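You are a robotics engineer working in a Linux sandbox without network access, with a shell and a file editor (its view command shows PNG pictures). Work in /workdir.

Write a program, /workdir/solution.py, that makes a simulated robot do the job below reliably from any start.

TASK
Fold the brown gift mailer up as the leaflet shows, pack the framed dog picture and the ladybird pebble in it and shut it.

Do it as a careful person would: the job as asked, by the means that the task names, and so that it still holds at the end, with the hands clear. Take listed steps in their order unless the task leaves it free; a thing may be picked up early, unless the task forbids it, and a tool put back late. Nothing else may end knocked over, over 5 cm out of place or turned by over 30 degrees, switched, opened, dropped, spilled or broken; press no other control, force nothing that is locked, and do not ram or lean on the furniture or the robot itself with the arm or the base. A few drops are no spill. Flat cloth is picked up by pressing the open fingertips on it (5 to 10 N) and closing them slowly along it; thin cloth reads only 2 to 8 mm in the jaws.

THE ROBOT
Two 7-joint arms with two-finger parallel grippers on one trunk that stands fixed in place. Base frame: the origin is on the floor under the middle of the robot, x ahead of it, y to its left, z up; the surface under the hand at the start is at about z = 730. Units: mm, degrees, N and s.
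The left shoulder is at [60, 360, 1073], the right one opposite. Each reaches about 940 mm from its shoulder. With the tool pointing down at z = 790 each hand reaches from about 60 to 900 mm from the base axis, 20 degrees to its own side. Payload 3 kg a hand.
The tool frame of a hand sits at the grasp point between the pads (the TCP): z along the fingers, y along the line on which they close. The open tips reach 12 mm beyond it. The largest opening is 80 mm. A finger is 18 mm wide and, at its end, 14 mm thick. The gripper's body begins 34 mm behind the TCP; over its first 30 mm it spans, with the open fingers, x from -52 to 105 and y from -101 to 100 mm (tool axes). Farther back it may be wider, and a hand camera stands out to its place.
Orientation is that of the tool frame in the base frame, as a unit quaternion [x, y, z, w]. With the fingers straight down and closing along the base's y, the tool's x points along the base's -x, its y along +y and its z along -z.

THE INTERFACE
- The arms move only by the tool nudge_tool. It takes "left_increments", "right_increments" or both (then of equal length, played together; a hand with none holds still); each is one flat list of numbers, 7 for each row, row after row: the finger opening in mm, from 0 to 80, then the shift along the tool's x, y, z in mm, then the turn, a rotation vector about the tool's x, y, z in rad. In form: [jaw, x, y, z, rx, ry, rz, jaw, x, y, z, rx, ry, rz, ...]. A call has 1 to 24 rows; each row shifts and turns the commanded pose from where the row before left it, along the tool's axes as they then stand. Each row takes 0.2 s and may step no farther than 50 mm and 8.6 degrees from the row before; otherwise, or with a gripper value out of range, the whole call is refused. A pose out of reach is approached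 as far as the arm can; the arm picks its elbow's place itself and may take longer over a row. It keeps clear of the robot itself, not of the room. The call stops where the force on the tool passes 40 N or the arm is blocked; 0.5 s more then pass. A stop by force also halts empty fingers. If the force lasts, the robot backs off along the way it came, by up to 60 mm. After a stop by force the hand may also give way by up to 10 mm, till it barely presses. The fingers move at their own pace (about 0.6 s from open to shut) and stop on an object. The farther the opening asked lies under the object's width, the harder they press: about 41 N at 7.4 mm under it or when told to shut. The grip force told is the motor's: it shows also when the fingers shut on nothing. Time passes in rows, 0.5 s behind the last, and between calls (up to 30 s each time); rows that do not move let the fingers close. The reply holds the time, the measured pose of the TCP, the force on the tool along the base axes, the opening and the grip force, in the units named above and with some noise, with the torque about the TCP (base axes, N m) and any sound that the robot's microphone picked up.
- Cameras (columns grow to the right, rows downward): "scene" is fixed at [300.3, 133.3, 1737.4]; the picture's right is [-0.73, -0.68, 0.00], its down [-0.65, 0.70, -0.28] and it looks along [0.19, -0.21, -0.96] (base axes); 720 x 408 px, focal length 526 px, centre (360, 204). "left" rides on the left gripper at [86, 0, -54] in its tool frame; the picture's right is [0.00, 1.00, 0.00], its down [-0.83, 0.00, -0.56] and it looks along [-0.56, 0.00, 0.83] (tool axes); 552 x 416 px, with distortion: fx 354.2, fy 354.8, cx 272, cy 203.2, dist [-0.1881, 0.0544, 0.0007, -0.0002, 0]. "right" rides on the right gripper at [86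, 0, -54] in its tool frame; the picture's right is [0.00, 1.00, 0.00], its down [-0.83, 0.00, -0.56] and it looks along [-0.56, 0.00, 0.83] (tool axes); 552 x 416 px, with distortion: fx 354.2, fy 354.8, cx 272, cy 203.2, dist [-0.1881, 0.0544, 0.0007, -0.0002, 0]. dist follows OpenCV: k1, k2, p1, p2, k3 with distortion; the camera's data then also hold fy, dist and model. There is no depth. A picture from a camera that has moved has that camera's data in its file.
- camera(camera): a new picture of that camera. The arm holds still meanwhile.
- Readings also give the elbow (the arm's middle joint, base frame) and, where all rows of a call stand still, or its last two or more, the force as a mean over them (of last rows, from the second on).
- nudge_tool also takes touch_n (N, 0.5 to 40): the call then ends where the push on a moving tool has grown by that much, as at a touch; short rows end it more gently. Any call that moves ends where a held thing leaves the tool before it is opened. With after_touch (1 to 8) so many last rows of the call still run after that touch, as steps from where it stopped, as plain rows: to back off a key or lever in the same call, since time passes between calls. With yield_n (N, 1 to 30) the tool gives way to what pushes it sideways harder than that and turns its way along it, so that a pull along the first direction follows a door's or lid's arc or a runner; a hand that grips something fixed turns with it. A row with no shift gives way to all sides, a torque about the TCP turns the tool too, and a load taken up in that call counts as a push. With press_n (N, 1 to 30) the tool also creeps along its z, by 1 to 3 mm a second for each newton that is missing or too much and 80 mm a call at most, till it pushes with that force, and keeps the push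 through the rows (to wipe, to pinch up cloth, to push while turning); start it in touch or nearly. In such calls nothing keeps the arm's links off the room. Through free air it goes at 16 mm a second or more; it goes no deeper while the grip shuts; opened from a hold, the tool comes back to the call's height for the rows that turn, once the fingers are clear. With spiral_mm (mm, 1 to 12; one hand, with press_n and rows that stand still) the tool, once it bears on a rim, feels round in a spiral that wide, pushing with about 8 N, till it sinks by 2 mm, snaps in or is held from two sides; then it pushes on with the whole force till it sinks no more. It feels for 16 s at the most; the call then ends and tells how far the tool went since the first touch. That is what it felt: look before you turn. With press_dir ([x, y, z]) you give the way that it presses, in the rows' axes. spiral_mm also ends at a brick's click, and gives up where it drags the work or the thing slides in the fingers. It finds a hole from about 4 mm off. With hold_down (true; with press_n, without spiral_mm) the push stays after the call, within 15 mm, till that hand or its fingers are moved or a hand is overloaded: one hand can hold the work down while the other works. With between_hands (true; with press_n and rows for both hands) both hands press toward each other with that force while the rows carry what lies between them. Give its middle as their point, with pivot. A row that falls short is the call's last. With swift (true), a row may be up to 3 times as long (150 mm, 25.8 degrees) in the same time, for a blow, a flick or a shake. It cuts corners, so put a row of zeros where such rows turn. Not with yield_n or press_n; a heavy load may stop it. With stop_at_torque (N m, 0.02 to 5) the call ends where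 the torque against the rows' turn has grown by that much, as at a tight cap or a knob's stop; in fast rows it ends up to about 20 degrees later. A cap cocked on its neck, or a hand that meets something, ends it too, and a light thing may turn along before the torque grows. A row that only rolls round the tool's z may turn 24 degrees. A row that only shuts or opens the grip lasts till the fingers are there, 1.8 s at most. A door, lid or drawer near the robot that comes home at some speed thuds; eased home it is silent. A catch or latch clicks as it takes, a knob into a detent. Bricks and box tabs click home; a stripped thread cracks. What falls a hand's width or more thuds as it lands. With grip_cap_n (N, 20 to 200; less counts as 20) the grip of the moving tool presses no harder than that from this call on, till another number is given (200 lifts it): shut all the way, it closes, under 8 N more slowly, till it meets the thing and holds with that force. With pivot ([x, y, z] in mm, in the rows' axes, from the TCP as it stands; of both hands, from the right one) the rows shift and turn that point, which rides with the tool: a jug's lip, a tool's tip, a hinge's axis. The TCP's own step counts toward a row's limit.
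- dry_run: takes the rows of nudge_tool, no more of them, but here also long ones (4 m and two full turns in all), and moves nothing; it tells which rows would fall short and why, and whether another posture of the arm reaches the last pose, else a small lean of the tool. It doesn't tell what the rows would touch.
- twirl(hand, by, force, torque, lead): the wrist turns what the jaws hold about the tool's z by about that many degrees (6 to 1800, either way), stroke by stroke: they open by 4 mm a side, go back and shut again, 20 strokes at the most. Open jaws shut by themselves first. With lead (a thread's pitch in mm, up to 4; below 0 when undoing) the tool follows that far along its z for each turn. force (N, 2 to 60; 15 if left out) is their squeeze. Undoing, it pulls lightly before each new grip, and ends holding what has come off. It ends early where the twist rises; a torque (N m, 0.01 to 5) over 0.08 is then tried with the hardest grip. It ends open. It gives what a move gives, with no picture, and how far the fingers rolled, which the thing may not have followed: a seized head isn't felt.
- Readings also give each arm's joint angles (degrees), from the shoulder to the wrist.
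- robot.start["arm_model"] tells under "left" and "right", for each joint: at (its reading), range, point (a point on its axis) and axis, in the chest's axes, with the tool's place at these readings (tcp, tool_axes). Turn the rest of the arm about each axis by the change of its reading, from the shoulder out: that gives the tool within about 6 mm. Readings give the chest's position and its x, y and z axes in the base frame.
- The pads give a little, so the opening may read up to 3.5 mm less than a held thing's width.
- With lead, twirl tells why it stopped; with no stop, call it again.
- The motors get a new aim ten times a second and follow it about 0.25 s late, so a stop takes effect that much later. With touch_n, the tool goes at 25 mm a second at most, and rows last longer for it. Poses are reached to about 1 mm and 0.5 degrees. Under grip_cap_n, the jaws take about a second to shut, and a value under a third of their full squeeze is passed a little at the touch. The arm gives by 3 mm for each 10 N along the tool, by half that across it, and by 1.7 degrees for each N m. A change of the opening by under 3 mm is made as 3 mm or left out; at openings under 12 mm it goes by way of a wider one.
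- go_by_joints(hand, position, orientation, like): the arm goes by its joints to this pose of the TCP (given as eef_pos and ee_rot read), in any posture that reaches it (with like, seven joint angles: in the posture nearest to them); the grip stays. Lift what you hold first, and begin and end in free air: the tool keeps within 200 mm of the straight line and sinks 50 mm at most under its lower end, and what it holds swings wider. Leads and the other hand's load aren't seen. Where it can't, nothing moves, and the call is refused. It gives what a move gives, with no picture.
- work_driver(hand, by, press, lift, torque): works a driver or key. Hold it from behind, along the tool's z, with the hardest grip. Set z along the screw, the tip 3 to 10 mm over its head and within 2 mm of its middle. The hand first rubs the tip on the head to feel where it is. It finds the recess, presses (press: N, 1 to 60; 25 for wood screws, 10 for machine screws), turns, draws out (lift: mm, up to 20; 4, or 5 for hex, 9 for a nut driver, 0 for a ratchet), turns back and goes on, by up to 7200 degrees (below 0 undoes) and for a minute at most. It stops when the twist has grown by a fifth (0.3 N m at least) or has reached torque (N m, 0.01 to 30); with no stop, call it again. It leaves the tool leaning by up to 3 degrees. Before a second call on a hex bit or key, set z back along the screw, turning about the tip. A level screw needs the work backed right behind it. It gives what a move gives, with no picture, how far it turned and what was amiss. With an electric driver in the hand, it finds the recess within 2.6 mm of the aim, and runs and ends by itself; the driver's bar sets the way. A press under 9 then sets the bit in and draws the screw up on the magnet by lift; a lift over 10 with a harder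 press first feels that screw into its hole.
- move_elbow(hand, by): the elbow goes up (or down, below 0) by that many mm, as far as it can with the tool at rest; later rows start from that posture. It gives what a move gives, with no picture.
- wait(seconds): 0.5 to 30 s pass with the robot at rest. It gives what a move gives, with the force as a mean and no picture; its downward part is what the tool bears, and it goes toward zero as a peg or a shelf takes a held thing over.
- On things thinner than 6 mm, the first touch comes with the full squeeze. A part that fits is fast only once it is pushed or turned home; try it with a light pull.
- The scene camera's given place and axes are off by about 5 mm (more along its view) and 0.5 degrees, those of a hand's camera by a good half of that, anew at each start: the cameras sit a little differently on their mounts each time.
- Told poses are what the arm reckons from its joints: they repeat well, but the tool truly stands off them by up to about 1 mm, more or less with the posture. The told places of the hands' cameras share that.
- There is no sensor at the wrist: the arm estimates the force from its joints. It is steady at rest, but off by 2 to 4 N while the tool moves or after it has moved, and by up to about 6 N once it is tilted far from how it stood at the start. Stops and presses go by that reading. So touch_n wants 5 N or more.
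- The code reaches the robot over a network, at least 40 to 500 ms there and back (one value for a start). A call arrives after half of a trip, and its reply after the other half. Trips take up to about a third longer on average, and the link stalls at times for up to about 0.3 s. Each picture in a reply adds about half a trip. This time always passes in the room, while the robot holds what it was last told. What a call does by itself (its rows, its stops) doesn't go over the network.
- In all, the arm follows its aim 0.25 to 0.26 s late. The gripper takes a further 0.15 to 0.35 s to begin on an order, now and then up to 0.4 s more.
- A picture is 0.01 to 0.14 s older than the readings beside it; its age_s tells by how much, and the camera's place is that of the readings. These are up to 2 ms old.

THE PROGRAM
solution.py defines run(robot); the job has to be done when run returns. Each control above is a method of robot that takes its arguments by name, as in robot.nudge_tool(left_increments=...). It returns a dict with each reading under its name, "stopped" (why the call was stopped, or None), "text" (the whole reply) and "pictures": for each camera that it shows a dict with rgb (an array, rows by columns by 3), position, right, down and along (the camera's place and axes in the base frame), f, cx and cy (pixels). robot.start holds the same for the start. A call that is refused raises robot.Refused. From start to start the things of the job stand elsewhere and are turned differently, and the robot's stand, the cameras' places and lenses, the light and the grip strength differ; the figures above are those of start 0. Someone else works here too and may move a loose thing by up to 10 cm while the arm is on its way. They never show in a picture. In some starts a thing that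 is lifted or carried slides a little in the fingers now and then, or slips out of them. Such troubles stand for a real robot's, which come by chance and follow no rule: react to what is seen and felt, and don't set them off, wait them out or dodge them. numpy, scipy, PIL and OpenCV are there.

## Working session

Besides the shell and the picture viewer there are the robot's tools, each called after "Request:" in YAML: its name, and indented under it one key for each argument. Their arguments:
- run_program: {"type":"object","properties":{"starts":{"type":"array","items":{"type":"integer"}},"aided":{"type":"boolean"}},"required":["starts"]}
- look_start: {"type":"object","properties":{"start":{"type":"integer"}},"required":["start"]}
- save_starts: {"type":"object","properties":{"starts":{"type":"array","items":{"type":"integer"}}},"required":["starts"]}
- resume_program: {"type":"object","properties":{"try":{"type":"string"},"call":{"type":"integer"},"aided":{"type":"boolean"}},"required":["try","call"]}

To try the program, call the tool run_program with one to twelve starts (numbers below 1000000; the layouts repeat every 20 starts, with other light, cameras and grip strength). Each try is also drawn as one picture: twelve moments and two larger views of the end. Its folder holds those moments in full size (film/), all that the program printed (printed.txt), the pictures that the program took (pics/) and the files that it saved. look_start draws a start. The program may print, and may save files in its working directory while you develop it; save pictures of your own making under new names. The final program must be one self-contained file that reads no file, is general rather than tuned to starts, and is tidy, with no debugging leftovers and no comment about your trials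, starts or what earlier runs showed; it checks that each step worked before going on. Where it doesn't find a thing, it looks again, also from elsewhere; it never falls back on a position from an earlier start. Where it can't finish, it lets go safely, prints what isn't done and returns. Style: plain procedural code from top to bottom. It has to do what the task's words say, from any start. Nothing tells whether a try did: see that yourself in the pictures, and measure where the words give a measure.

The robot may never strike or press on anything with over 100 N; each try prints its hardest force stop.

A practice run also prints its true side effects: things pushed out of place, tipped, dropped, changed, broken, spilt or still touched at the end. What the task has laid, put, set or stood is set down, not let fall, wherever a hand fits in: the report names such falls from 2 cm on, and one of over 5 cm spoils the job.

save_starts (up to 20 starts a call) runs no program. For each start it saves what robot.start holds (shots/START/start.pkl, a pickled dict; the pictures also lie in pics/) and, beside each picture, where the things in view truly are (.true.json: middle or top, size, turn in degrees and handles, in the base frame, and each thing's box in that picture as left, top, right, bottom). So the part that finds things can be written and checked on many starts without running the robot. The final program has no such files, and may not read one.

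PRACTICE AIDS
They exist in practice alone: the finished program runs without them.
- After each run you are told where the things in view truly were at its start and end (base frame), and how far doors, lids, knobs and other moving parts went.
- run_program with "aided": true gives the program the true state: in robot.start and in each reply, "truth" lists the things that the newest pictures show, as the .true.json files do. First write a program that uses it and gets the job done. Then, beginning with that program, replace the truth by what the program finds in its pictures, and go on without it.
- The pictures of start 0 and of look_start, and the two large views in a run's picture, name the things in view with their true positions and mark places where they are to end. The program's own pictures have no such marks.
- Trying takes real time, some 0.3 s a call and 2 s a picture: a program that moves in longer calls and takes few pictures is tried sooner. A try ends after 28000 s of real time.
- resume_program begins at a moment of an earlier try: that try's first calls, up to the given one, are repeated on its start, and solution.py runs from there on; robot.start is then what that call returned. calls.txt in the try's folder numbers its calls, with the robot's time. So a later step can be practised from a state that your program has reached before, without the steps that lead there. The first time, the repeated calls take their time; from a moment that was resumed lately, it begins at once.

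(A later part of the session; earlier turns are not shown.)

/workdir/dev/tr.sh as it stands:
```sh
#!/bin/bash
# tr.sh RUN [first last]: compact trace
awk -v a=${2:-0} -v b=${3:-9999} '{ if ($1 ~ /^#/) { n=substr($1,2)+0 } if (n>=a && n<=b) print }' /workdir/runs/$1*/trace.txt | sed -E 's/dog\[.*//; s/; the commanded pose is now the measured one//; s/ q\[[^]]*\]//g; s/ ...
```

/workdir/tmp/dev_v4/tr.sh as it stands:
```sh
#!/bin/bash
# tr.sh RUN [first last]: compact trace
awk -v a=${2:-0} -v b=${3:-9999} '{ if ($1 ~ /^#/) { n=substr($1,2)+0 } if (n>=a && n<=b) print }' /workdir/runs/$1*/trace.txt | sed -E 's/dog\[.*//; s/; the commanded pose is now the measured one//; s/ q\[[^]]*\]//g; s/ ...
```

```bash
cd /workdir/dev; W=300 DROP='s/fold_ears:[0-9]+>//;s/fold_side:[0-9]+>//' ./tr.sh 063_start106 166 290 | grep -v 'retire\|go_by\| cam '
```

```text
   fit 0.69 [464.8   3.8 -88.7] front=77 back=73 Rfrontear=92 Rbackear=92 
#167 t316 hold_front:942  |r tip[ 54.9 -52.1 40.9] F[0 1 3] o2.9 g34  || T[466.   3. 732.] y-89.0 t0 back=74 front=88 Lbackear=-20 Rbackear=93 Rfrontear=95 
#168 t318 hold_front:943  |r tip[ 54.5 -52.4 40.8] F[ 0 -2 16] o2.9 g21  || T[465.   4. 732.] y-89.0 t0 back=74 front=88 Lbackear=-20 Rbackear=93 Rfrontear=94 
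   fit 0.72 [465.    3.7 -88.2] front=89 back=74 Rfrontear=92 Rbackear=92 
#172 t323 fold_front_ear:963  |l tip[-147.3 -84.8 54.5] F[1 0 0] o80.1 g0  || T[465.   4. 732.] y-89.0 t0 back=74 front=88 Rbackear=93 Rfrontear=94 
#173 t327 fold_front_ear:965  |l tip[-99.3 -30.6 26.2] F[1 1 0] o80.1 g0  || T[466.   3. 732.] y-89.0 t0 back=74 front=88 Lbackear=-20 Lfrontear=165 Rbackear=93 Rfrontear=94 
#174 t330 wait fold_front_ear:966>pause:226   || T[466.   3. 732.] y-89.0 t0 back=74 front=88 Lbackear=-20 Lfrontear=164 Rbackear=93 Rfrontear=94 
#175 t332 fold_front_ear:967  |l tip[-180.5 -30.3 135.5] F[ 2 0 -1] o80.1 g0  || T[466.   3. 732.] y-89.0 t0 back=74 front=88 Lfrontear=94 Rbackear=93 Rfrontear=94 
#176 t336 fold_back_ear:975  |l tip[-156.3 41.8 19.3] F[2 1 2] o70.0 g0  || T[466.   4. 732.] y-89.0 t0 back=74 front=88 Lbackear=-20 Lfrontear=94 Rbackear=93 Rfrontear=94 
#177 t340 fold_back_ear:977  |l tip[-82.8 4.3 23.6] F[3 1 2] o13.6 g0  || T[463.   3. 732.] y-88.0 t0 back=86 front=89 Lbackear=-24 Lfrontear=97 Rbackear=93 Rfrontear=94 
#178 t343 wait fold_back_ear:978>pause:226   || T[464.   3. 732.] y-88.0 t0 back=86 front=89 Lbackear=-24 Lfrontear=97 Rbackear=93 Rfrontear=94 
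#179 t345 fold_back_ear:979  |l tip[-192.8 -5.6 93.7] F[3 2 1] o13.6 g0  || T[464.   3. 732.] y-88.0 t0 back=86 front=89 Rbackear=93 Rfrontear=94 
#180 t349 fold_back_ear:982  |l tip[-193. 36.7 39.5] F[2 1 1] o80.1 g0  || T[464.   3. 732.] y-88.0 t0 back=86 front=89 Lbackear=-24 Rbackear=93 Rfrontear=94 
#181 t352 fold_back_ear:984  |l tip[-100.2 41.7 32.8] F[1 0 1] o80.1 g0  || T[464.   3. 732.] y-88.0 t0 back=74 front=89 Lbackear=-23 Lfrontear=94 Rbackear=93 Rfrontear=94 
#182 t356 wait fold_back_ear:985>pause:226   || T[464.   3. 732.] y-88.0 t0 back=74 front=89 Lbackear=-23 Lfrontear=94 Rbackear=93 Rfrontear=94 
#183 t358 fold_back_ear:986  |l tip[-190.4 -11.3 150.1] F[1 0 0] o80.1 g0  || T[464.   3. 732.] y-88.0 t0 back=74 front=89 Lfrontear=94 Rbackear=93 Rfrontear=94 
#184 t362 drop_front:950  |r tip[231.1 -29.4 149.9] F[ 0 0 -2] o44.0 g0  || T[464.   3. 732.] y-88.0 t0 Lbackear=-23 Lfrontear=94 Rbackear=93 Rfrontear=94 
   fit 0.81 [464.5   3.4 -88. ] front=77 back=74 Rfrontear=92 Rbackear=92 Lfrontear=92 Lbackear=92 
   fit 0.80 [464.5   3.4 -88. ] front=77 back=74 Rfrontear=92 Rbackear=92 Lfrontear=92 Lbackear=92 
   fit 0.78 [464.5   3.3 -88. ] front=77 back=74 Rfrontear=92 Rbackear=92 Lfrontear=92 
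== 8 lock the left side from call 189
   fit 0.79 [464.5   3.4 -88. ] front=77 back=75 Rfrontear=92 Rbackear=92 Lfrontear=92 Lbackear=92 
#193 t372 hold_front:937  |r tip[ 89.9 -62.1 125.6] F[1 0 1] o44.0 g0  || T[464.   3. 732.] y-88.0 t0 back=74 front=77 Lfrontear=94 Rbackear=93 Rfrontear=94 
#195 t375 hold_front:939  |r tip[ 53.4 -62.4 85.7] F[0 1 0] o44.0 g0  || T[464.   3. 732.] y-88.0 t0 back=74 front=77 Lfrontear=94 Rbackear=93 Rfrontear=94 
   fit 0.74 [464.2   3.2 -88. ] front=79 back=74 Rfrontear=92 Rbackear=92 Lfrontear=92 Lbackear=92 
#198 t379 hold_front:942  |r tip[ 54.2 -52.1 40.4] F[ 0 -1 0] o2.9 g34  || T[465.   2. 732.] y-88.0 t0 back=76 front=88 Lbackear=-23 Lfrontear=94 Rbackear=93 Rfrontear=94 
#199 t380 hold_front:943  |r tip[ 54.2 -52. 40.4] F[ 1 -4 15] o2.9 g21  || T[465.   2. 732.] y-88.0 t0 back=76 front=88 Lbackear=-23 Lfrontear=94 Rbackear=93 Rfrontear=94 
   fit 0.74 [464.7   2.2 -87.3] front=89 back=75 Rfrontear=92 Rbackear=92 Lfrontear=92 Lbackear=92 
#203 t385 raise_side:1031  |r tip[ 52.7 -52.7 100. ] F[0 0 0] o2.9 g20 |l tip[-187.5 -14.4 43.3] F[2 1 1] o80.1 g0  || T[459.   3. 761.] y-88.0 t28 back=76 front=60 Lbackear=-20 Lfrontear=94 Rbackear=93 Rfrontear=94 
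#204 t386 raise_side:1033  |l tip[-161.9 -13.8 33.3] F[1 1 0] o80.1 g0  || T[459.   3. 761.] y-88.0 t28 back=76 front=60 Lbackear=-19 Lfrontear=94 Rbackear=93 Rfrontear=94 
#205 t389 raise_side:1034  |r tip[ 51.6 -52.7 45.5] F[-1 1 1] o2.9 g20 STOP row 10 (right hand): the force on the tool passed its limit at 40 N (the readings are from after the stop); the commanded pose is || T[466.   3. 732.] y-88.0 t0 back=76 front=88 Lbackear=-17 Lfrontear=94 Linner=4 Louter=8 Lt
TROUBLE 8 lock the left side call 205 row 10 (right hand): the force on the tool passed its limit at 40 N (the readings are from after the stop); the command ['fold_side:1079', 'raise_side:1034']
#207 t390 let_go:1304>feel:196  |r tip[ 51.9 -52.6 45.5] F[-1 2 0] o2.9 g21 STOP row 2 (right hand): the force on the tool changed by as much as was asked; the commanded pose now lies on the row's line, as far  || T[466.   2. 732.] y-88.0 t0 back=76 front=88 Lbackear=-17 Lfrontear=94 Linner=4 Louter
#208 t393 let_go:1315  |r tip[ 74. -54.1 100.9] F[ 0 0 -1] o29.7 g0  || T[467.  -1. 735.] y-88.0 t2 front=77 Lbackear=-17 Lfrontear=94 Louter=3 Ltop=3 Rbackear=93 Rfrontear=94 
#209 t395 let_go:1315  |r tip[ 74.8 -54.3 170.6] F[0 0 0] o29.7 g0  || T[467.  -1. 735.] y-88.0 t2 front=77 Lbackear=-17 Lfrontear=94 Louter=3 Ltop=3 Rbackear=93 Rfrontear=94 
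#210 t397 let_go:1315  |l tip[-194.8 -13.7 83.4] F[ 2 1 -1] o80.1 g0  || T[467.  -2. 732.] y-88.0 t0 front=77 Lbackear=-17 Lfrontear=94 Rbackear=93 Rfrontear=94 
#211 t398 let_go:1315  |l tip[-195.4 -14. 153. ] F[ 2 1 -1] o80.1 g0  || T[467.  -2. 732.] y-88.0 t0 front=77 Lbackear=-17 Lfrontear=94 Rbackear=93 Rfrontear=94 
   fit 0.81 [466.9  -1.6 -87.9] front=78 back=77 Rfrontear=92 Rbackear=92 Lfrontear=92 Lbackear=92 
#217 t408 hold_front:937  |r tip[ 88.9 -60.6 125.2] F[0 1 0] o44.0 g0  || T[467.  -2. 732.] y-88.0 t0 back=76 front=77 Lfrontear=94 Rbackear=93 Rfrontear=94 
#219 t410 hold_front:939  |r tip[ 53.4 -63.4 85.4] F[-1 -1 0] o44.0 g0  || T[467.  -2. 732.] y-88.0 t0 back=76 front=77 Lfrontear=94 Rbackear=93 Rfrontear=94 
   fit 0.74 [466.7  -2.2 -87.9] front=78 back=76 Rfrontear=92 Rbackear=92 Lfrontear=92 Lbackear=92 
#222 t414 hold_front:942  |r tip[ 54.6 -53. 41.5] F[-1 -1 0] o2.9 g35  || T[466.  -2. 732.] y-88.0 t0 back=77 front=89 Lbackear=-17 Lfrontear=94 Rbackear=93 Rfrontear=94 
#223 t415 hold_front:943  |r tip[ 54.6 -52.8 41.5] F[ 0 -3 15] o2.9 g21  || T[466.  -2. 732.] y-88.0 t0 back=77 front=89 Lbackear=-17 Lfrontear=94 Rbackear=93 Rfrontear=94 
   fit 0.72 [465.9  -2.4 -87.4] front=89 back=77 Rfrontear=92 Rbackear=92 Lfrontear=92 Lbackear=92 
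#227 t420 raise_side:1031  |r tip[ 53.6 -52.2 100.4] F[-1 -1 -1] o2.9 g21 |l tip[-187. -14.2 42.6] F[3 0 1] o80.1 g0  || T[459.  -2. 764.] y-88.0 t31 back=78 front=58 Lbackear=-17 Lfrontear=94 Rbackear=93 Rfrontear=94 
#228 t421 raise_side:1033  |l tip[-162.5 -13.7 33.9] F[2 0 1] o80.1 g0  || T[459.  -2. 764.] y-88.0 t31 back=78 front=58 Lbackear=-17 Lfrontear=94 Rbackear=93 Rfrontear=94 
#229 t424 raise_side:1034  |r tip[ 52.9 -51.7 41.2] F[ 0 -2 17] o2.9 g21  || T[467.  -2. 732.] y-88.0 t0 back=78 front=89 Lbackear=-17 Lfrontear=94 Linner=4 Louter=9 Ltop=4 Rbackear=93 Rfrontear=94 
#230 t427 raise_side:1037  |l tip[-78.8 -13.6 115.4] F[0 0 0] o20.5 g0  || T[467.  -2. 732.] y-88.0 t0 back=77 front=89 Lfrontear=94 Linner=8 Louter=80 Ltop=9 Rbackear=93 Rfrontear=94 
#231 t431 wait raise_side:1038>pause:226   || T[468.  -2. 732.] y-88.0 t0 back=77 front=89 Lfrontear=94 Linner=8 Louter=81 Ltop=9 Rbackear=93 Rfrontear=94 
#232 t433 raise_side:1039  |l tip[-181.7 -13.9 72.9] F[2 1 1] o66.4 g0  || T[468.  -2. 732.] y-88.0 t0 back=76 front=89 Lbackear=-24 Lfrontear=94 Louter=42 Rbackear=93 Rfrontear=94 
#233 t435 raise_side:1040  |l tip[-202.1 -14.2 183.1] F[2 1 0] o80.1 g0  || T[468.  -2. 732.] y-88.0 t0 back=76 front=88 Lfrontear=94 Rbackear=93 Rfrontear=94 
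#234 t440 right_back:1046  |l tip[-52.4 109.9 216.6] F[ 2 0 -1] o0.0 g26  || T[467.  -2. 732.] y-88.0 t0 back=90 front=88 Lfrontear=94 Rbackear=93 Rfrontear=94 
#235 t443 right_back:1046  |l tip[-239.3 19.7 240.2] F[ 1 1 -1] o79.9 g0  || T[467.  -1. 732.] y-88.0 t0 back=90 front=88 Lfrontear=94 Louter=41 Rbackear=93 Rfrontear=94 
   fit 0.65 [467.3  -1.2 -87.5] front=88 back=89 lid=3 Rfrontear=92 Rbackear=92 Lfrontear=92 Lbackear=92 Louter=44 
   fit 0.53 [465.7  -2.3 -87.3] front=90 back=87 lid=5 Rfrontear=92 Rbackear=92 Lfrontear=92 Lbackear=92 Louter=27 
#240 t451 close_side:1055  |l tip[-274. -12.9 43. ] F[1 0 0] o79.9 g0  || T[467.  -1. 732.] y-88.0 t0 back=90 front=88 Lfrontear=94 Rbackear=93 Rfrontear=94 
#241 t457 close_side:1061  |l tip[-85.4 -14.1 75.4] F[2 0 2] o79.9 g0  || T[468.  -2. 732.] y-88.0 t1 back=76 front=89 Lbackear=-38 Lfrontear=94 Linner=13 Louter=89 Ltop=66 Rbackear=93 Rfrontear=94 
#242 t462 close_side:1061  |l tip[-68.6 -0.6 21.4] F[0 0 4] o31.7 g2  || T[468.  -2. 732.] y-88.0 t1 back=74 front=89 Lbackear=-37 Lfrontear=93 Linner=51 Louter=90 Ltop=100 Rbackear=93 Rfrontear=94 
#243 t468 close_side:1062  |l tip[-77.7 -1. 24.4] F[ 2 -1 -5] o13.2 g5  || T[468.  -2. 734.] y-88.0 t2 back=71 front=90 Lbackear=-32 Lfrontear=89 Linner=102 Louter=90 Ltop=72 Rbackear=93 Rfrontear=94 
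#244 t470 close_side:1062  |l tip[-79.1 -1.4 25.9] F[ 1 -1 -4] o9.9 g3  || T[468.  -2. 735.] y-88.0 t3 back=70 front=91 Lbackear=-32 Lfrontear=90 Linner=103 Louter=90 Ltop=77 Rbackear=93 Rfrontear=94 
#245 t474 close_side:1064  |l tip[-79.2 -0.2 16.5] F[-4 -1 18] o10.1 g4  heard: click || T[468.  -2. 732.] y-88.0 t1 back=72 front=89 Lbackear=-30 Lfrontear=90 Linner=89 Louter=90 Ltop=91 Rbackear=93 Rfrontear=94 
#246 t478 close_side:1067  |l tip[-188.9 -10.1 148.6] F[ 2 0 -1] o79.9 g0  || T[468.  -2. 733.] y-88.0 t1 back=71 front=90 Lfrontear=89 Linner=89 Ltop=90 Rbackear=93 Rfrontear=94 
#247 t483 drop_front:950  |r tip[230.2 -30.2 151.2] F[0 1 0] o44.2 g0  || T[467.  -2. 733.] y-88.0 t1 Lbackear=-31 Lfrontear=89 Linner=89 Louter=90 Ltop=90 Rbackear=93 Rfrontear=94 
== 9 lock the right side from call 247
   fit 0.58 [467.9  -2.2 -88. ] Rfrontear=92 Rbackear=92 
   fit 0.08 [410.6 -29.8   5. ] Rfrontear=92 Rbackear=92 
   fit 0.09 [409.5 -29.6   2.6] Rfrontear=92 Rbackear=92 Router=30 
#253 t493 hold_front:937  |l tip[-91.2 -62.2 125.4] F[1 0 0] o44.0 g0  || T[467.  -2. 733.] y-88.0 t1 back=71 front=90 Lbackear=-31 Lfrontear=89 Linner=89 Louter=90 Ltop=90 Rbackear=93 Rfrontear=94 
#255 t496 hold_front:939  |l tip[-54. -62.3 85.4] F[2 1 0] o44.0 g0  || T[467.  -2. 733.] y-88.0 t1 back=71 front=90 Lbackear=-31 Lfrontear=89 Linner=89 Louter=90 Ltop=90 Rbackear=93 Rfrontear=94 
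   fit 0.60 [468.3  -1.9 -88.2] Rfrontear=92 Rbackear=92 
#258 t500 hold_front:942  |l tip[-53.8 -52.1 40.4] F[2 1 0] o2.9 g34  || T[468.  -3. 733.] y-88.0 t1 back=71 front=90 Lbackear=-31 Lfrontear=89 Linner=89 Louter=90 Ltop=90 Rbackear=93 Rfrontear=94 
#259 t501 hold_front:943  |l tip[-53.3 -51.7 38.3] F[3 1 8] o2.9 g21  || T[468.  -3. 733.] y-88.0 t1 back=71 front=90 Lbackear=-30 Lfrontear=89 Linner=89 Louter=90 Ltop=90 Rbackear=93 Rfrontear=94 
   fit 0.52 [469.3  -3.  -88.2] Rfrontear=92 Rbackear=92 
   fit 0.52 [469.2  -3.  -88.2] Rfrontear=92 Rbackear=92 
#263 t507 raise_side:1031  |r tip[186.9 -14.2 43.8] F[ 0 -2 0] o80.1 g0 |l tip[-54.4 -53.7 79.7] F[ 1 0 -1] o2.9 g21  || T[468.  -3. 774.] y-88.0 t1 back=71 front=90 Lbackear=-30 Linner=89 Louter=90 Ltop=90 Rbackear=93 Rfrontear=94 
#264 t508 raise_side:1033  |r tip[162.1 -13.8 33.9] F[0 1 0] o80.1 g0  || T[468.  -3. 774.] y-88.0 t1 back=71 front=90 Lbackear=-30 Linner=89 Louter=90 Ltop=90 Rbackear=93 Rfrontear=94 
#265 t510 raise_side:1034  |l tip[-53.8 -53.7 38. ] F[2 0 6] o2.9 g21  || T[468.  -4. 733.] y-88.0 t1 back=71 front=90 Lbackear=-30 Linner=89 Louter=90 Ltop=90 Rbackear=93 Rfrontear=94 Rinner=4 Router=8 Rtop=4 
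#266 t514 raise_side:1037  |r tip[ 79.2 -14.2 115.5] F[0 0 0] o20.5 g0  || T[468.  -3. 733.] y-88.0 t1 back=71 front=90 Linner=89 Louter=90 Ltop=90 Rbackear=93 Rfrontear=94 Rinner=5 Router=82 Rtop=6 
#267 t517 wait raise_side:1038>pause:226   || T[468.  -3. 733.] y-88.0 t1 back=71 front=90 Linner=89 Louter=90 Ltop=90 Rbackear=93 Rfrontear=94 Rinner=5 Router=83 Rtop=6 
#268 t520 raise_side:1039  |r tip[181.9 -14.3 73.2] F[0 0 1] o65.8 g0  || T[468.  -4. 733.] y-88.0 t1 back=71 front=90 Lbackear=-30 Linner=89 Louter=90 Ltop=90 Rbackear=93 Rfrontear=94 Router=44 
#269 t521 raise_side:1040  |r tip[202.5 -14.4 182.5] F[ 0 0 -1] o79.9 g0  || T[468.  -3. 733.] y-88.0 t1 back=71 front=90 Lbackear=-30 Linner=89 Louter=90 Ltop=90 Rbackear=93 Rfrontear=94 
   fit 0.51 [468.3  -5.  -88.4] Rfrontear=92 Rbackear=92 Router=46 
   fit 0.50 [468.7  -4.5 -88.6] lid=-3 Rfrontear=92 Rbackear=92 Router=46 
#274 t529 close_side:1055  |r tip[274.3 -13.2 42.6] F[-1 1 0] o79.9 g0  || T[468.  -4. 733.] y-88.0 t1 back=71 front=90 Lbackear=-30 Linner=89 Louter=90 Ltop=90 Rbackear=93 Rfrontear=94 
#275 t534 close_side:1061  |r tip[ 85.2 -14.6 75.8] F[-1 1 3] o79.6 g0  || T[467.  -4. 733.] y-88.0 t1 back=71 front=90 Lbackear=-30 Linner=89 Louter=90 Ltop=90 Rbackear=97 Rfrontear=94 Rinner=16 Router=90 Rtop=61 
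#276 t539 close_side:1061  |r tip[67.6 -1.4 23.1] F[0 1 3] o32.1 g2  || T[468.  -4. 732.] y-88.0 t1 back=71 front=90 Linner=89 Louter=90 Ltop=90 Rbackear=92 Rfrontear=94 Rinner=100 Router=90 Rtop=51 
#277 t546 close_side:1062  |r tip[76.5 -1.9 25.4] F[-6 0 -5] o17.2 g19  || T[468.  -6. 734.] y-89.0 t2 back=72 front=90 Lbackear=-29 Linner=89 Louter=90 Ltop=90 Rbackear=89 Rfrontear=91 Rinner=117 Router=90 Rtop=50 
#278 t548 close_side:1062  |r tip[78.2 -1.5 27.4] F[-4 0 -4] o13.2 g15  || T[468.  -6. 735.] y-88.0 t2 back=72 front=90 Lbackear=-31 Linner=89 Louter=90 Ltop=90 Rbackear=90 Rfrontear=90 Rinner=123 Router=90 Rtop=49 
#279 t553 close_side:1064  |r tip[75.9 -0.3 20.5] F[-3 -3 24] o17.8 g33  || T[468.  -5. 732.] y-89.0 t0 back=73 front=89 Lbackear=-31 Linner=89 Louter=90 Ltop=90 Rbackear=90 Rfrontear=90 Rinner=122 Router=90 Rtop=44 
#280 t558 close_side:1064  |r tip[76.1 -0.4 20.2] F[-1 -4 28] o16.9 g31  || T[467.  -5. 732.] y-88.0 t0 back=74 front=89 Lbackear=-32 Linner=89 Louter=90 Ltop=90 Rbackear=90 Rfrontear=90 Rinner=122 Router=90 Rtop=45 
#281 t563 close_side:1064  |r tip[76.3 -0.5 20.3] F[-1 -2 28] o16.3 g24  || T[467.  -5. 732.] y-88.0 t0 back=76 front=89 Lbackear=-34 Linner=89 Louter=90 Ltop=90 Rbackear=90 Rfrontear=90 Rinner=122 Router=90 Rtop=46 
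#282 t568 close_side:1064  |r tip[77.5 -0.7 19.8] F[ 0 -5 29] o13.6 g17  || T[467.  -5. 732.] y-88.0 t0 back=77 front=89 Lbackear=-38 Linner=89 Louter=89 Ltop=90 Rbackear=90 Rfrontear=90 Rinner=123 Router=90 Rtop=49 
#283 t573 close_side:1064  |r tip[77.6 -0.5 19.3] F[ 1 -2 29] o11.7 g9  || T[467.  -4. 732.] y-88.0 t0 back=78 front=89 Lbackear=-41 Linner=89 Louter=89 Ltop=90 Rbackear=90 Rfrontear=90 Rinner=122 Router=90 Rtop=54 
#284 t577 close_side:1067  |r tip[188.9 -10.8 147.7] F[-2 1 -1] o79.6 g0  || T[467.  -4. 732.] y-88.0 t1 back=77 front=89 Lbackear=-42 Linner=89 Louter=90 Ltop=90 Rfrontear=90 Rinner=74 Rtop=32 
TROUBLE 9 lock the right side call 284 the tab of the right side did not click into its slot ['fold_side:1083', 'close_side:1069']
#286 t579 let_go:1315  |r tip[189.3 -10. 208. ] F[ 0 0 -1] o79.6 g0  || T[467.  -4. 732.] y-88.0 t1 back=76 front=90 Lbackear=-40 Linner=89 Louter=90 Ltop=90 Rbackear=86 Rfrontear=90 Rinner=74 
#287 t580 let_go:1315  |r tip[188.6 -9.6 278.4] F[-1 2 -1] o79.6 g0  || T[468.  -4. 732.] y-88.0 t1 back=76 front=90 Lbackear=-40 Linner=89 Louter=90 Ltop=90 Rbackear=86 Rfrontear=90 Rinner=74 Router=52 
#288 t584 let_go:1315  |l tip[-79.1 -54.4 91.4] F[ 2 -1 0] o29.9 g0  || T[467.  -4. 732.] y-88.0 t1 back=76 front=90 Lbackear=-38 Linner=89 Louter=90 Ltop=90 Rbackear=86 Rfrontear=90 Rinner=74 
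#289 t585 let_go:1315  |l tip[-79.1 -54.9 160.6] F[2 0 0] o29.9 g0  || T[467.  -4. 732.] y-88.0 t1 back=76 front=90 Lbackear=-38 Linner=89 Louter=90 Ltop=90 Rfrontear=90 Rinner=74 
```

```bash
cd /workdir/dev; W=330 ./tr.sh 063_start105 368 410 | grep -v 'retire\|go_by'
```

```text
#368 cam right fold_wing:1255>check_fold:601>locate:584 T[437.  -2. 731.] y-90.0 t0 Lbackear=89 Linner=90 Lwing=94 Louter=90 Ltop=89 Rbackear=89 Rinner=90 Rwing=96 Router=90 Rtop=89 tuck=61 
#369 cam left fold_wing:1255>check_fold:601>locate:584 T[437.  -2. 731.] y-90.0 t0 Lbackear=89 Linner=90 Lwing=94 Louter=90 Ltop=89 Rbackear=89 Rinner=90 Rwing=96 Router=90 Rtop=89 tuck=61 
   fit 0.83 [436.7  -1.7 -90. ] tuck=63 Rwing=96 Lwing=94 
== 15 shut the lid from call 369
#371 cam right shut_lid:1271>locate:584 T[437.  -2. 731.] y-90.0 t0 Lbackear=89 Linner=90 Lwing=94 Louter=90 Ltop=89 Rbackear=89 Rinner=90 Rwing=96 Router=90 Rtop=89 tuck=61 
#372 cam left shut_lid:1271>locate:584 T[437.  -2. 731.] y-90.0 t0 Lbackear=89 Linner=90 Lwing=94 Louter=90 Ltop=89 Rbackear=89 Rinner=90 Rwing=96 Router=90 Rtop=89 tuck=61 
   fit 0.81 [436.8  -1.7 -90. ] tuck=63 Rwing=96 Lwing=93 
#374 t822 shut_lid:1279  |l tip[ 28.1 -1.2 185.3] F[ 2 -2 -1] o0.0 g32  || T[437.  -2. 731.] y-90.0 t0 back=90 front=90 Lwing=94 Ltop=89 Rbackear=89 Rfrontear=89 Rinner=90 Rwing=96 Router=90 Rtop=89 tuck=64 
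#376 cam right shut_lid:1280>confirm:594 T[437.  -2. 731.] y-90.0 t0 back=90 front=90 Lwing=94 Ltop=89 Rbackear=89 Rfrontear=89 Rinner=90 Rwing=96 Router=90 Rtop=89 tuck=64 
   fit 0.81 [437.7  -2.  -90.3] tuck=62 Rwing=96 Lwing=92 
#378 t830 shut_lid:1283  |l tip[ 28.1 -55.3 106. ] F[ 0 -1 -1] o0.0 g32  || T[439.  -2. 731.] y-89.0 t0 back=91 front=90 Lwing=94 Ltop=89 lid=34 Rbackear=90 Rfrontear=89 Rinner=90 Rwing=96 Router=90 Rtop=89 tuck=101 
#379 t833 shut_lid:1284  |r tip[-3.3 80.1 38.1] F[1 0 2] o55.5 g0  || T[439.  -2. 731.] y-89.0 t0 back=91 front=90 Lbackear=90 Linner=90 Lwing=94 lid=33 Rbackear=90 Rfrontear=89 Rinner=90 Rwing=95 Rtop=89 tuck=101 
#380 t836 shut_lid:1286  |r tip[-2.1 60.6 35.6] F[1 2 2] o55.5 g0  || T[438.  -2. 731.] y-89.0 t0 back=91 front=90 Lbackear=90 Linner=90 lid=33 Rbackear=90 Rfrontear=89 Rinner=90 Rwing=95 Router=90 Rtop=89 tuck=102 
#381 t838 shut_lid:1287  |l tip[ 25. -55.4 83.6] F[ 1 -4 2] o9.9 g1 STOP row 9 (left hand): the force on the tool passed its limit at 41 N (the readings are from after the stop); the commanded pose is n || T[451.   6. 735.] y-90.0 t4 back=90 front=90 Lbackear=89 Lwing=94 lid=48 Rbackear=89 Rfrontear=89 Rinner=91 Rwing=95 Router=
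TROUBLE 15 shut the lid call 381 row 9 (left hand): the force on the tool passed its limit at 41 N (the readings are from after the stop); the commanded ['shut_lid:1287']
#382 cam scene  T[453.   4. 732.] y-92.0 t1 back=90 front=90 Lbackear=89 Lwing=94 lid=45 Rbackear=89 Rfrontear=89 Rinner=91 Rwing=95 Router=90 Rtop=89 tuck=82 
#383 t841 let_go:1315  |r tip[ 24.1 113.2 77.6] F[ 2 -1 2] o65.7 g0  || T[461.   4. 731.] y-92.0 t0 back=90 front=90 Lbackear=89 Lfrontear=89 Lwing=94 lid=46 Rbackear=89 Rfrontear=89 Rinner=91 Rwing=95 Router=90 Rtop=89 tuck=77 
#384 t843 let_go:1315  |r tip[ 24.6 113.1 147.4] F[2 1 0] o65.7 g0  || T[462.   4. 731.] y-91.0 t0 back=90 front=90 Lfrontear=89 Lwing=94 Ltop=89 lid=46 Rbackear=89 Rfrontear=89 Rinner=91 Rwing=95 Router=90 Rtop=89 tuck=75 
#385 t845 let_go:1315  |l tip[ 21.3 -60.1 141.9] F[ 1 -1 -1] o30.1 g0  || T[468.   6. 731.] y-92.0 t0 back=90 front=90 Lfrontear=89 Lwing=94 Ltop=89 lid=33 Rbackear=89 Rfrontear=89 Rinner=91 Rwing=95 Router=90 Rtop=89 tuck=62 
#386 t847 let_go:1315  |l tip[ 21.1 -59.8 211.9] F[ 1 -4 -1] o30.1 g0  || T[468.   6. 731.] y-92.0 t0 back=90 Lbackear=89 Linner=90 Lwing=94 Ltop=89 lid=33 Rbackear=89 Rfrontear=89 Rinner=91 Rwing=95 Router=90 Rtop=89 tuck=62 
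#390 cam right shut_lid:1271>locate:584 T[468.   6. 731.] y-92.0 t0 front=90 Linner=90 Lwing=94 Louter=90 Ltop=89 lid=33 Rbackear=89 Rfrontear=89 Rinner=91 Rwing=95 Router=90 Rtop=89 tuck=62 
#391 cam left shut_lid:1271>locate:584 T[468.   6. 731.] y-92.0 t0 back=90 front=90 Linner=90 Lwing=94 Louter=90 Ltop=89 lid=33 Rinner=91 Rwing=95 Router=90 Rtop=89 tuck=62 
   fit 0.44 [467.6   6.5 -91. ] lid=17 tuck=63 Rwing=96 Lwing=93 
   fit 0.87 [467.2   6.5 -91.9] lid=34 tuck=58 Rwing=96 Lwing=93 
#393 t862 shut_lid:1279  |l tip[ 27.9 -57.4 149.2] F[1 0 2] o0.0 g34  || T[468.   6. 731.] y-92.0 t0 back=90 front=90 Linner=90 Lwing=94 Louter=90 Ltop=89 lid=33 Rinner=91 Rwing=95 Router=90 Rtop=89 tuck=62 
#395 cam right shut_lid:1280>confirm:594 T[468.   6. 731.] y-92.0 t0 back=90 front=90 Linner=90 Lwing=94 Louter=90 Ltop=89 lid=33 Rinner=91 Rwing=95 Router=90 Rtop=89 tuck=62 
   fit 0.62 [468.1   4.7 -91.7] lid=33 tuck=65 Rwing=96 Lwing=93 
#397 t869 shut_lid:1283  |l tip[ 28.3 -54.3 105.8] F[ 0 -1 0] o0.0 g34  || T[482.   8. 731.] y-88.0 t0 back=90 front=90 Linner=90 Lwing=94 Louter=90 Ltop=89 lid=48 Rinner=91 Rwing=95 Router=90 Rtop=89 tuck=77 
#398 t871 shut_lid:1284  |r tip[-2.4 81.1 36.1] F[1 0 0] o55.5 g0  || T[483.   9. 731.] y-88.0 t0 back=90 front=90 Linner=90 Lwing=94 Louter=90 Ltop=89 lid=47 Rinner=91 Rwing=95 Router=90 Rtop=89 tuck=77 
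#399 t873 shut_lid:1286  |r tip[-2.7 60.6 36.8] F[0 3 0] o55.5 g0  || T[466.   8. 731.] y-88.0 t0 back=90 front=90 Linner=90 Lwing=94 Louter=90 Ltop=89 lid=40 Rinner=91 Rwing=95 Router=90 Rtop=89 tuck=99 
#400 t879 shut_lid:1287  |l tip[ 28.2 -77.7 18.5] F[ 1 -2 1] o0.0 g33  || T[467.   7. 731.] y-91.0 t0 back=91 front=89 Linner=90 Lwing=94 Louter=90 Ltop=89 lid=88 Rinner=91 Rwing=95 Router=90 Rtop=88 tuck=92 
#401 t880 shut_lid:1287  |l tip[ 28.2 -77.3 14.2] F[ 0 -3 2] o0.0 g34  || T[467.   7. 731.] y-91.0 t0 back=91 front=89 Linner=90 Lwing=94 Louter=90 Ltop=89 lid=90 Rinner=91 Rwing=95 Router=90 Rtop=88 tuck=89 
#402 t884 wait shut_lid:1288>pause:226   || T[467.   7. 731.] y-91.0 t0 back=91 front=90 Linner=90 Lwing=94 Louter=90 Ltop=89 lid=90 Rinner=91 Rwing=95 Router=90 Rtop=88 tuck=89 
#403 t888 shut_lid:1289  |l tip[-200.4 -40.5 159.6] F[ 1 -1 -1] o80.0 g0  || T[467.   7. 731.] y-91.0 t0 back=91 front=90 Linner=90 Lwing=94 Louter=90 Ltop=89 lid=90 Rinner=91 Rwing=95 Router=90 Rtop=88 tuck=89 
#404 t891 shut_lid:1290  |r tip[197.9 84.9 144.7] F[-1 -1 0] o55.5 g0  || T[467.   7. 731.] y-91.0 t0 back=91 front=90 Linner=90 Lwing=94 Louter=90 Ltop=89 lid=90 Rinner=91 Rwing=95 Router=90 Rtop=88 tuck=89 
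#408 cam right shut_lid:1292>locate:584 T[467.   7. 731.] y-91.0 t0 back=91 front=90 Linner=90 Lwing=94 Louter=90 Ltop=89 lid=90 Rinner=91 Rwing=95 Router=90 Rtop=88 tuck=89 
#409 cam left shut_lid:1292>locate:584 T[467.   7. 731.] y-91.0 t0 back=91 front=90 Linner=90 Lwing=94 Louter=90 Ltop=89 lid=90 Rinner=91 Rwing=95 Router=90 Rtop=88 tuck=89
   fit 0.89 [465.7   7.8 -91.3] lid=90 tuck=90 Rwing=96 Lwing=93 
#410 cam scene  T[467.   7. 731.] y-91.0 t0 back=91 front=90 Linner=90 Lwing=94 Louter=90 Ltop=89 lid=90 Rinner=91 Rwing=95 Router=90 Rtop=88 tuck=89
```

```bash
cd /workdir/runs/063_start105; grep -n '^#38[01] ' trace.txt | cut -c1-700; sed -n '380,383p' calls.txt | cut -c1-900; ls pics | tail -12; ls film; for r in 109 112; do grep -h 'shut_lid:128[3-9]' ../063_start$r/trace.txt | sed -E 's/dog\[.*//; s/ q\[[^]]*\]//g' | cut -c1-330; done
```

```text
459:#380 t836 nudge shut_lid:1286  |r tip[-2.1 60.6 35.6] F[1 2 2] o55.5 g0 q[ -16 63 49 100 -6 62 -160]  || T[438.  -2. 731.] y-89.0 t0 back=91 front=90 Lbackear=90 Linner=90 lid=33 Rbackear=90 Rfrontear=89 Rinner=90 Rwing=95 Router=90 Rtop=89 tuck=102 dog[443, -24, 741]/2/0 pebble[429, 24, 743]/-2/0
460:#381 t838 nudge shut_lid:1287  |l tip[ 25. -55.4 83.6] F[ 1 -4 2] o9.9 g1 q[ 50 18 0 141 -8 16 27] STOP stopped in row 9 (left hand): the force on the tool passed its limit at 41 N (the readings are from after the stop); the commanded pose is n || T[451.   6. 735.] y-90.0 t4 back=90 front=90 Lbackear=89 Lwing=94 lid=48 Rbackear=89 Rfrontear=89 Rinner=91 Rwing=95 Router=90 Rtop=89 tuck=85 dog[451, -19, 745]/-1/4 pebble[440, 30, 747]/-5/4
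380 835.7 s nudge_tool
381 838.2 s nudge_tool
382 838.5 s camera
383 841.2 s nudge_tool
442_right.json
442_right.png
443_left.json
443_left.png
447_right.json
447_right.png
461_right.json
461_right.png
462_left.json
462_left.png
463_scene.json
463_scene.png
00_0s.png
01_36s.png
02_76s.png
03_123s.png
04_175s.png
05_252s.png
06_318s.png
07_440s.png
08_610s.png
09_754s.png
10_838s.png
11_901s.png
#379 t858 nudge shut_lid:1283  |l tip[ 28.4 -55.4 105.7] F[-1 -1 3] o0.0 g32  || T[441.  -2. 731.] y-90.0 t0 back=91 front=90 Lwing=95 Ltop=88 lid=35 Rbackear=90 Rfrontear=89 Rinner=90 Rwing=96 Router=90 Rtop=89 tuck=103 
#380 t860 nudge shut_lid:1284  |r tip[-3. 80.4 36.4] F[-3 1 0] o55.5 g0  || T[441.  -2. 731.] y-89.0 t0 back=91 front=90 Lbackear=90 Linner=92 lid=33 Rbackear=90 Rfrontear=89 Rinner=90 Rwing=96 Router=90 Rtop=89 tuck=103 
#381 t862 nudge shut_lid:1286  |r tip[-2.4 61.3 37.3] F[-2 1 0] o55.5 g0  || T[442.  -2. 731.] y-89.0 t0 back=91 front=90 Lbackear=90 Linner=92 Lwing=95 lid=33 Rbackear=90 Rfrontear=89 Rinner=90 Rwing=96 Rtop=89 tuck=103 
#382 t868 nudge shut_lid:1287  |l tip[ 28.3 -77.3 18.8] F[0 1 1] o0.0 g32  || T[441.  -1. 731.] y-89.0 t0 back=91 front=89 Lbackear=90 Lwing=95 lid=87 Rbackear=90 Rfrontear=90 Rinner=90 Rwing=96 Router=90 Rtop=89 tuck=92 
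#383 t869 nudge shut_lid:1287  |l tip[ 28.3 -77.3 14. ] F[ 1 -1 4] o0.0 g32  || T[441.  -1. 731.] y-89.0 t0 back=91 front=89 Lbackear=89 Lwing=95 lid=90 Rbackear=90 Rfrontear=90 Rinner=90 Rwing=96 Router=90 Rtop=89 tuck=90 
#384 t873 wait shut_lid:1288>pause:226   || T[441.  -1. 731.] y-89.0 t0 back=91 front=89 Lbackear=90 Lwing=95 lid=90 Rbackear=90 Rfrontear=89 Rinner=90 Rwing=96 Router=90 Rtop=89 tuck=90 
#385 t877 nudge shut_lid:1289  |l tip[-199.8 -40.2 159.6] F[ 2 -1 -1] o79.7 g0  || T[441.  -1. 731.] y-89.0 t0 back=91 Lbackear=90 Linner=92 Lwing=95 Louter=90 Ltop=87 lid=90 Rbackear=90 Rinner=90 Rwing=96 Router=90 Rtop=89 
#410 t806 nudge shut_lid:1283  |l tip[ 28.1 -55.1 105.8] F[1 1 3] o0.0 g15  || T[440.  -3. 731.] y-90.0 t0 back=91 front=90 Lwing=95 Ltop=89 lid=37 Rbackear=90 Rfrontear=89 Rinner=90 Rwing=95 Router=90 Rtop=90 tuck=100 
#411 t808 nudge shut_lid:1284  |r tip[-2.8 79.6 36. ] F[ 3 -3 -1] o56.2 g0  || T[440.  -3. 731.] y-90.0 t0 back=91 front=90 Lbackear=90 Linner=90 Lwing=95 lid=37 Rbackear=90 Rfrontear=89 Rinner=90 Rwing=95 Rtop=90 tuck=100 
#412 t810 nudge shut_lid:1286  |r tip[-2.8 61.1 37.2] F[ 3 -3 -1] o56.2 g0  || T[440.  -3. 731.] y-90.0 t0 back=91 front=90 Lbackear=90 Linner=90 Lwing=95 lid=37 Rbackear=90 Rinner=90 Rwing=95 Router=90 Rtop=90 tuck=100 
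#413 t815 nudge shut_lid:1287  |l tip[ 28.4 -78.6 18. ] F[0 1 2] o0.0 g15  || T[438.  -3. 731.] y-91.0 t0 back=91 front=89 Lbackear=90 Lwing=95 lid=88 Rbackear=90 Rfrontear=89 Rinner=90 Rwing=95 Router=90 Rtop=90 tuck=92 
#414 t816 nudge shut_lid:1287  |l tip[ 28.2 -78.3 13.7] F[0 0 5] o0.0 g15  || T[438.  -3. 731.] y-91.0 t0 back=91 front=89 Lbackear=90 Lwing=95 lid=90 Rbackear=90 Rfrontear=89 Rinner=90 Rwing=95 Router=90 Rtop=90 tuck=89 
#415 t820 wait shut_lid:1288>pause:226   || T[438.  -3. 731.] y-91.0 t0 back=91 front=89 Lbackear=90 Lwing=95 lid=90 Rbackear=90 Rfrontear=89 Rinner=90 Rwing=95 Router=90 Rtop=90 tuck=89 
#416 t823 nudge shut_lid:1289  |l tip[-200.6 -40.6 159.3] F[ 0 1 -1] o79.9 g0  || T[438.  -3. 731.] y-91.0 t0 back=91 Lbackear=90 Linner=90 Lwing=95 Louter=90 Ltop=89 lid=90 Rbackear=90 Rinner=90 Rwing=95 Router=90 Rtop=90 
```

```bash
cd /workdir/runs/063_start105; ls pics | grep -i '38[0-9]\|scene'; python3 -c "
from PIL import Image
import glob
a=Image.open('film/10_838s.png'); print(a.size)
"
```

```text
000_scene.json
000_scene.png
380_right.json
380_right.png
381_left.json
381_left.png
385_right.json
385_right.png
434_scene.json
434_scene.png
463_scene.json
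463_scene.png
(640, 400)
```

View /workdir/runs/063_start105/film/10_838s.png

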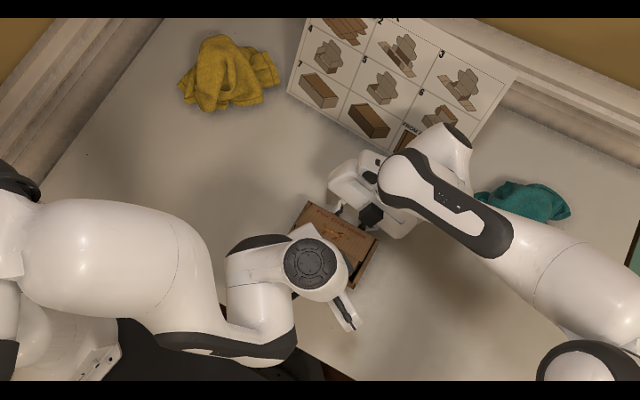

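```bash
cd /workdir/dev; sed -n '/^def hold_side/,/^def raise_back/p;/^def crease_back/,$p' old/v4/d_fold.py; for r in /workdir/runs/058_*; do echo $r; grep -h 'crease_back' $r/trace.txt | grep -v 'retire\|cam \|go_by' | sed -E 's/dog\[.*//; s/ q\[[^]]*\]//g; s/; the commanded.*one//' | cut -c1-230 | sed -n '3,7p'; done
```

```text
def hold_side(s):
    """Hold the mailer down by a flat side panel; returns the waypoints that leave it."""
    hold = press((s * 180, 0, 0), -W, s * U, 60)
    ready(s, above(hold[0], 20 * W), 'top')
    go({s: hold})
    return [above(hold[1], 0 * W, 6), hold[0]]


def raise_back(s=-1):
def crease_back(s=-1):
    """Press the back wall far over, so that it stays upright and its ears lie low."""
    locate()
    place_mailer()
    leave = hold_side(-s)
    path = [(a, 180) for a in np.linspace(S['folds']['back'] - 15, 122, 10)] + [(130, 165), (138, 130), (144, 100), (148, 68)]
    way = [behind_lid(s, a, radius) for a, radius in path]
    ready(s, above(way[0], (s * 140, 10, 70)), 'side')
    go({s: [above(way[0], (0, 10, 70))[:2] + (0, 45), above(way[0], (0, 10, 10), 25)]})
    rest(s)
    go({s: way + [behind_lid(s, 151, 68, 2)]})
    pause(7)
    go({s: way[:1:-1] + [above(way[2], (0, 15, 70)), above(way[2], (s * 160, 15, 80))[:2] + (80, 45)]})
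    go({-s: leave})
    check_fold('back', 88, 83)
/workdir/runs/058_start100
#99 t199 nudge crease_back:884  |l tip[-43.5 -36. 88.2] F[ 1 -1 1] o0.0 g22  || T[440.  -1. 731.] y-90.0 t0 back=135 front=74 lid=5 
#100 t201 nudge crease_back:884  |l tip[-41.8 2. 40.1] F[ 1 -5 15] o0.0 g23  || T[440.  -1. 731.] y-90.0 t0 back=143 front=74 Lbackear=-10 lid=17 Rbackear=-10 
#101 t208 wait crease_back:885>pause:215   || T[440.  -1. 731.] y-90.0 t0 back=146 front=74 Lbackear=-24 lid=11 Rbackear=-24 
#102 t214 nudge crease_back:886  |l tip[-42.6 107.3 175.5] F[ 1 -3 -2] o0.0 g23  || T[438.   0. 732.] y-90.0 t0 back=87 front=74 Lbackear=-10 lid=5 Rbackear=-10 
#103 t216 nudge crease_back:886  |l tip[-201.5 123.4 255.4] F[ 3 0 -1] o79.9 g0  || T[438.   0. 732.] y-90.0 t0 back=87 front=74 Lbackear=-10 lid=5 Rbackear=-10 
/workdir/runs/058_start101
#93 t226 nudge crease_back:884  |l tip[-42. -35.3 88.8] F[-1 0 2] o0.0 g25  || T[437.   3. 731.] y-89.0 t0 back=135 front=75 lid=5 
#94 t228 nudge crease_back:884  |l tip[-41.9 -2. 47.1] F[-1 3 2] o0.0 g24 STOP stopped in row 5 (right hand): the force on the tool passed its limit at 40 N (the readings are from after the stop); the commanded pose is  || T[438. 
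TROUBLE 5 crease the back wall call 94 stopped in row 5 (right hand): the force on the tool passed its limit at 40 N (the readings are from after the stop); the commande ['crease_back:884']
#105 t249 nudge crease_back:877>place_mailer:799>grab_front:775  |r tip[ 39.8 -60.8 73.9] F[1 0 1] o59.8 g0  || T[416.  19. 731.] y-88.0 t0 back=83 front=74 lid=8 
#106 t252 nudge crease_back:877>place_mailer:799>grab_front:777  |r tip[ 40.4 -50.6 23.9] F[0 0 2] o2.6 g32  || T[417.  18. 732.] y-88.0 t0 back=79 front=90 lid=7 
/workdir/runs/058_start103
#120 t251 nudge crease_back:884  |l tip[-42. -36. 86.5] F[1 0 1] o0.0 g21  || T[438.   1. 731.] y-90.0 t0 back=135 front=77 lid=6 
#121 t252 nudge crease_back:884  |l tip[-40.7 0.3 41.6] F[-2 -9 26] o0.0 g21  || T[442.   1. 731.] y-91.0 t0 back=143 front=74 Lbackear=-11 lid=18 Rbackear=-11 
#122 t260 wait crease_back:885>pause:215   || T[443.   1. 731.] y-91.0 t0 back=148 front=64 Lbackear=-28 lid=14 Rbackear=-28 
#123 t265 nudge crease_back:886  |l tip[-42.1 108.7 173.7] F[ 0 0 -1] o0.0 g21  || T[441.   1. 732.] y-91.0 t0 back=88 front=64 Lbackear=-12 lid=8 Rbackear=-12 
#124 t268 nudge crease_back:886  |l tip[-201.9 123.5 253.8] F[ 1 1 -1] o80.1 g0  || T[441.   1. 732.] y-91.0 t0 back=88 front=64 Lbackear=-12 lid=8 Rbackear=-12 
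/workdir/runs/058_start105
#112 t257 nudge crease_back:877>place_mailer:799>grab_front:778  |r tip[ 40.5 -51.3 24. ] F[ 0 -1 2] o2.5 g44  || T[390.   0. 732.] y-90.0 t0 back=72 front=90 
#113 t263 nudge crease_back:877>place_mailer:804  |r tip[ 41. -59.9 153.7] F[ 1 -1 1] o60.1 g0  || T[441.   0. 731.] y-90.0 t0 back=72 front=78 
#119 t272 nudge crease_back:878>hold_side:826  |r tip[179.7 0.1 2.9] F[ 2 -7 21] o59.8 g0  || T[441.   0. 732.] y-90.0 t0 back=72 front=78 
#121 t278 nudge crease_back:882  |l tip[-41.9 171.9 159.9] F[ 0 -1 -2] o0.0 g34  || T[441.   0. 732.] y-90.0 t0 back=72 front=78 
#122 t283 nudge crease_back:884  |l tip[-42.8 -36.2 87.7] F[ 1 -2 -1] o0.0 g34  || T[441.   0. 732.] y-90.0 t0 back=135 front=78 lid=6 
/workdir/runs/058_start106
/workdir/runs/058_start107
#99 t217 nudge crease_back:884  |l tip[-42.5 -35.8 88. ] F[ 1 -1 1] o0.0 g18  || T[440.   1. 731.] y-90.0 t0 back=135 front=75 lid=5 
#100 t219 nudge crease_back:884  |l tip[-41.2 0.1 41.3] F[-1 -9 22] o0.0 g18  || T[444.   0. 731.] y-91.0 t0 back=143 front=69 Lbackear=-11 lid=21 Rbackear=-11 
#101 t226 wait crease_back:885>pause:215   || T[444.   0. 731.] y-91.0 t0 back=147 front=65 Lbackear=-26 lid=16 Rbackear=-26 
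#102 t232 nudge crease_back:886  |l tip[-41.6 106.5 175.3] F[ 2 0 -1] o0.0 g18  || T[443.   1. 732.] y-90.0 t0 back=88 front=65 Lbackear=-11 lid=8 Rbackear=-11 
#103 t235 nudge crease_back:886  |l tip[-201.6 122.2 254.9] F[ 0 1 -1] o80.2 g0  || T[443.   1. 732.] y-90.0 t0 back=88 front=65 Lbackear=-11 lid=8 Rbackear=-11 
/workdir/runs/058_start109
#91 t212 nudge crease_back:877>place_mailer:799>grab_front:778  |l tip[-40.2 -51.4 24.2] F[-1 -2 1] o2.6 g41  || T[391.   0. 732.] y-90.0 t0 back=72 front=90 
#92 t217 nudge crease_back:877>place_mailer:804  |l tip[-40.2 -59.7 153.8] F[ 0 0 -1] o59.8 g0  || T[440.   0. 731.] y-90.0 t0 back=72 front=77 
#98 t226 nudge crease_back:878>hold_side:826  |r tip[180.5 -0.3 3. ] F[ 3 -6 24] o59.9 g0  || T[440.   0. 732.] y-90.0 t0 back=72 front=77 
#100 t232 nudge crease_back:882  |l tip[-42.1 169.7 160.6] F[ 1 -1 0] o0.0 g32  || T[440.   0. 732.] y-90.0 t0 back=72 front=77 
#101 t238 nudge crease_back:884  |l tip[-43.5 -35.7 86.8] F[-2 0 1] o0.0 g32  || T[440.   0. 732.] y-90.0 t0 back=135 front=77 lid=6 
/workdir/runs/058_start110
#94 t202 nudge crease_back:884  |l tip[-41.7 -36.5 86.6] F[0 1 2] o0.0 g24  || T[437.   1. 732.] y-90.0 t0 back=136 front=76 lid=6 
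#95 t204 nudge crease_back:884  |l tip[-39.8 -1.3 42.2] F[ -5 -13 28] o0.0 g25  || T[445.   0. 731.] y-92.0 t0 back=144 front=66 Lbackear=-12 lid=22 Rbackear=-12 
#96 t211 wait crease_back:885>pause:215   || T[445.   0. 731.] y-93.0 t0 back=149 front=60 Lbackear=-29 lid=16 Rbackear=-29 
#97 t217 nudge crease_back:886  |l tip[-41.5 107.3 174.1] F[1 1 1] o0.0 g24  || T[443.   0. 732.] y-92.0 t0 back=89 front=61 Lbackear=-13 lid=8 Rbackear=-13 
#98 t220 nudge crease_back:886  |l tip[-201.3 123.9 253.7] F[0 0 1] o79.6 g0  || T[443.   0. 732.] y-92.0 t0 back=89 front=61 Lbackear=-13 lid=8 Rbackear=-13 
/workdir/runs/058_start114
#115 t255 nudge crease_back:884  |l tip[-42.6 -35.7 87.2] F[-2 -1 0] o0.0 g23  || T[471.   1. 731.] y-89.0 t0 back=135 front=78 lid=6 
#116 t257 nudge crease_back:884  |l tip[-41.2 0.9 42.4] F[-4 -8 19] o0.0 g22  || T[476.   1. 731.] y-91.0 t0 back=143 front=74 Lbackear=-11 lid=19 Rbackear=-11 
#117 t265 wait crease_back:885>pause:215   || T[476.   1. 731.] y-91.0 t0 back=148 front=63 Lbackear=-28 lid=15 Rbackear=-28 
#118 t270 nudge crease_back:886  |l tip[-42.7 109.5 174.1] F[-1 1 -1] o0.0 g22  || T[475.   1. 732.] y-90.0 t0 back=89 front=63 Lbackear=-13 lid=8 Rbackear=-13 
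#119 t273 nudge crease_back:886  |l tip[-201.8 124.6 254.7] F[-1 1 0] o79.9 g0  || T[475.   1. 732.] y-90.0 t0 back=89 front=63 Lbackear=-12 lid=8 Rbackear=-12 
/workdir/runs/058_start115
#83 t185 nudge crease_back:884  |l tip[-42.6 -35.5 87.3] F[-1 -1 1] o0.0 g21  || T[439.   1. 731.] y-90.0 t0 back=135 front=73 lid=6 
#84 t187 nudge crease_back:884  |l tip[-41.9 0.5 40.6] F[ -2 -11 21] o0.0 g21  || T[441.   1. 731.] y-91.0 t0 back=143 front=69 Lbackear=-11 lid=21 Rbackear=-11 
#85 t195 wait crease_back:885>pause:215   || T[441.   1. 731.] y-91.0 t0 back=147 front=65 Lbackear=-26 lid=16 Rbackear=-26 
#86 t200 nudge crease_back:886  |l tip[-42.1 107.3 174.8] F[ 0 -2 -2] o0.0 g21  || T[440.   1. 732.] y-90.0 t0 back=88 front=65 Lbackear=-11 lid=8 Rbackear=-12 
#87 t203 nudge crease_back:886  |l tip[-200.6 122.9 254.9] F[-1 -1 -2] o79.8 g0  || T[440.   1. 732.] y-90.0 t0 back=88 front=65 Lbackear=-11 lid=8 Rbackear=-11 
```

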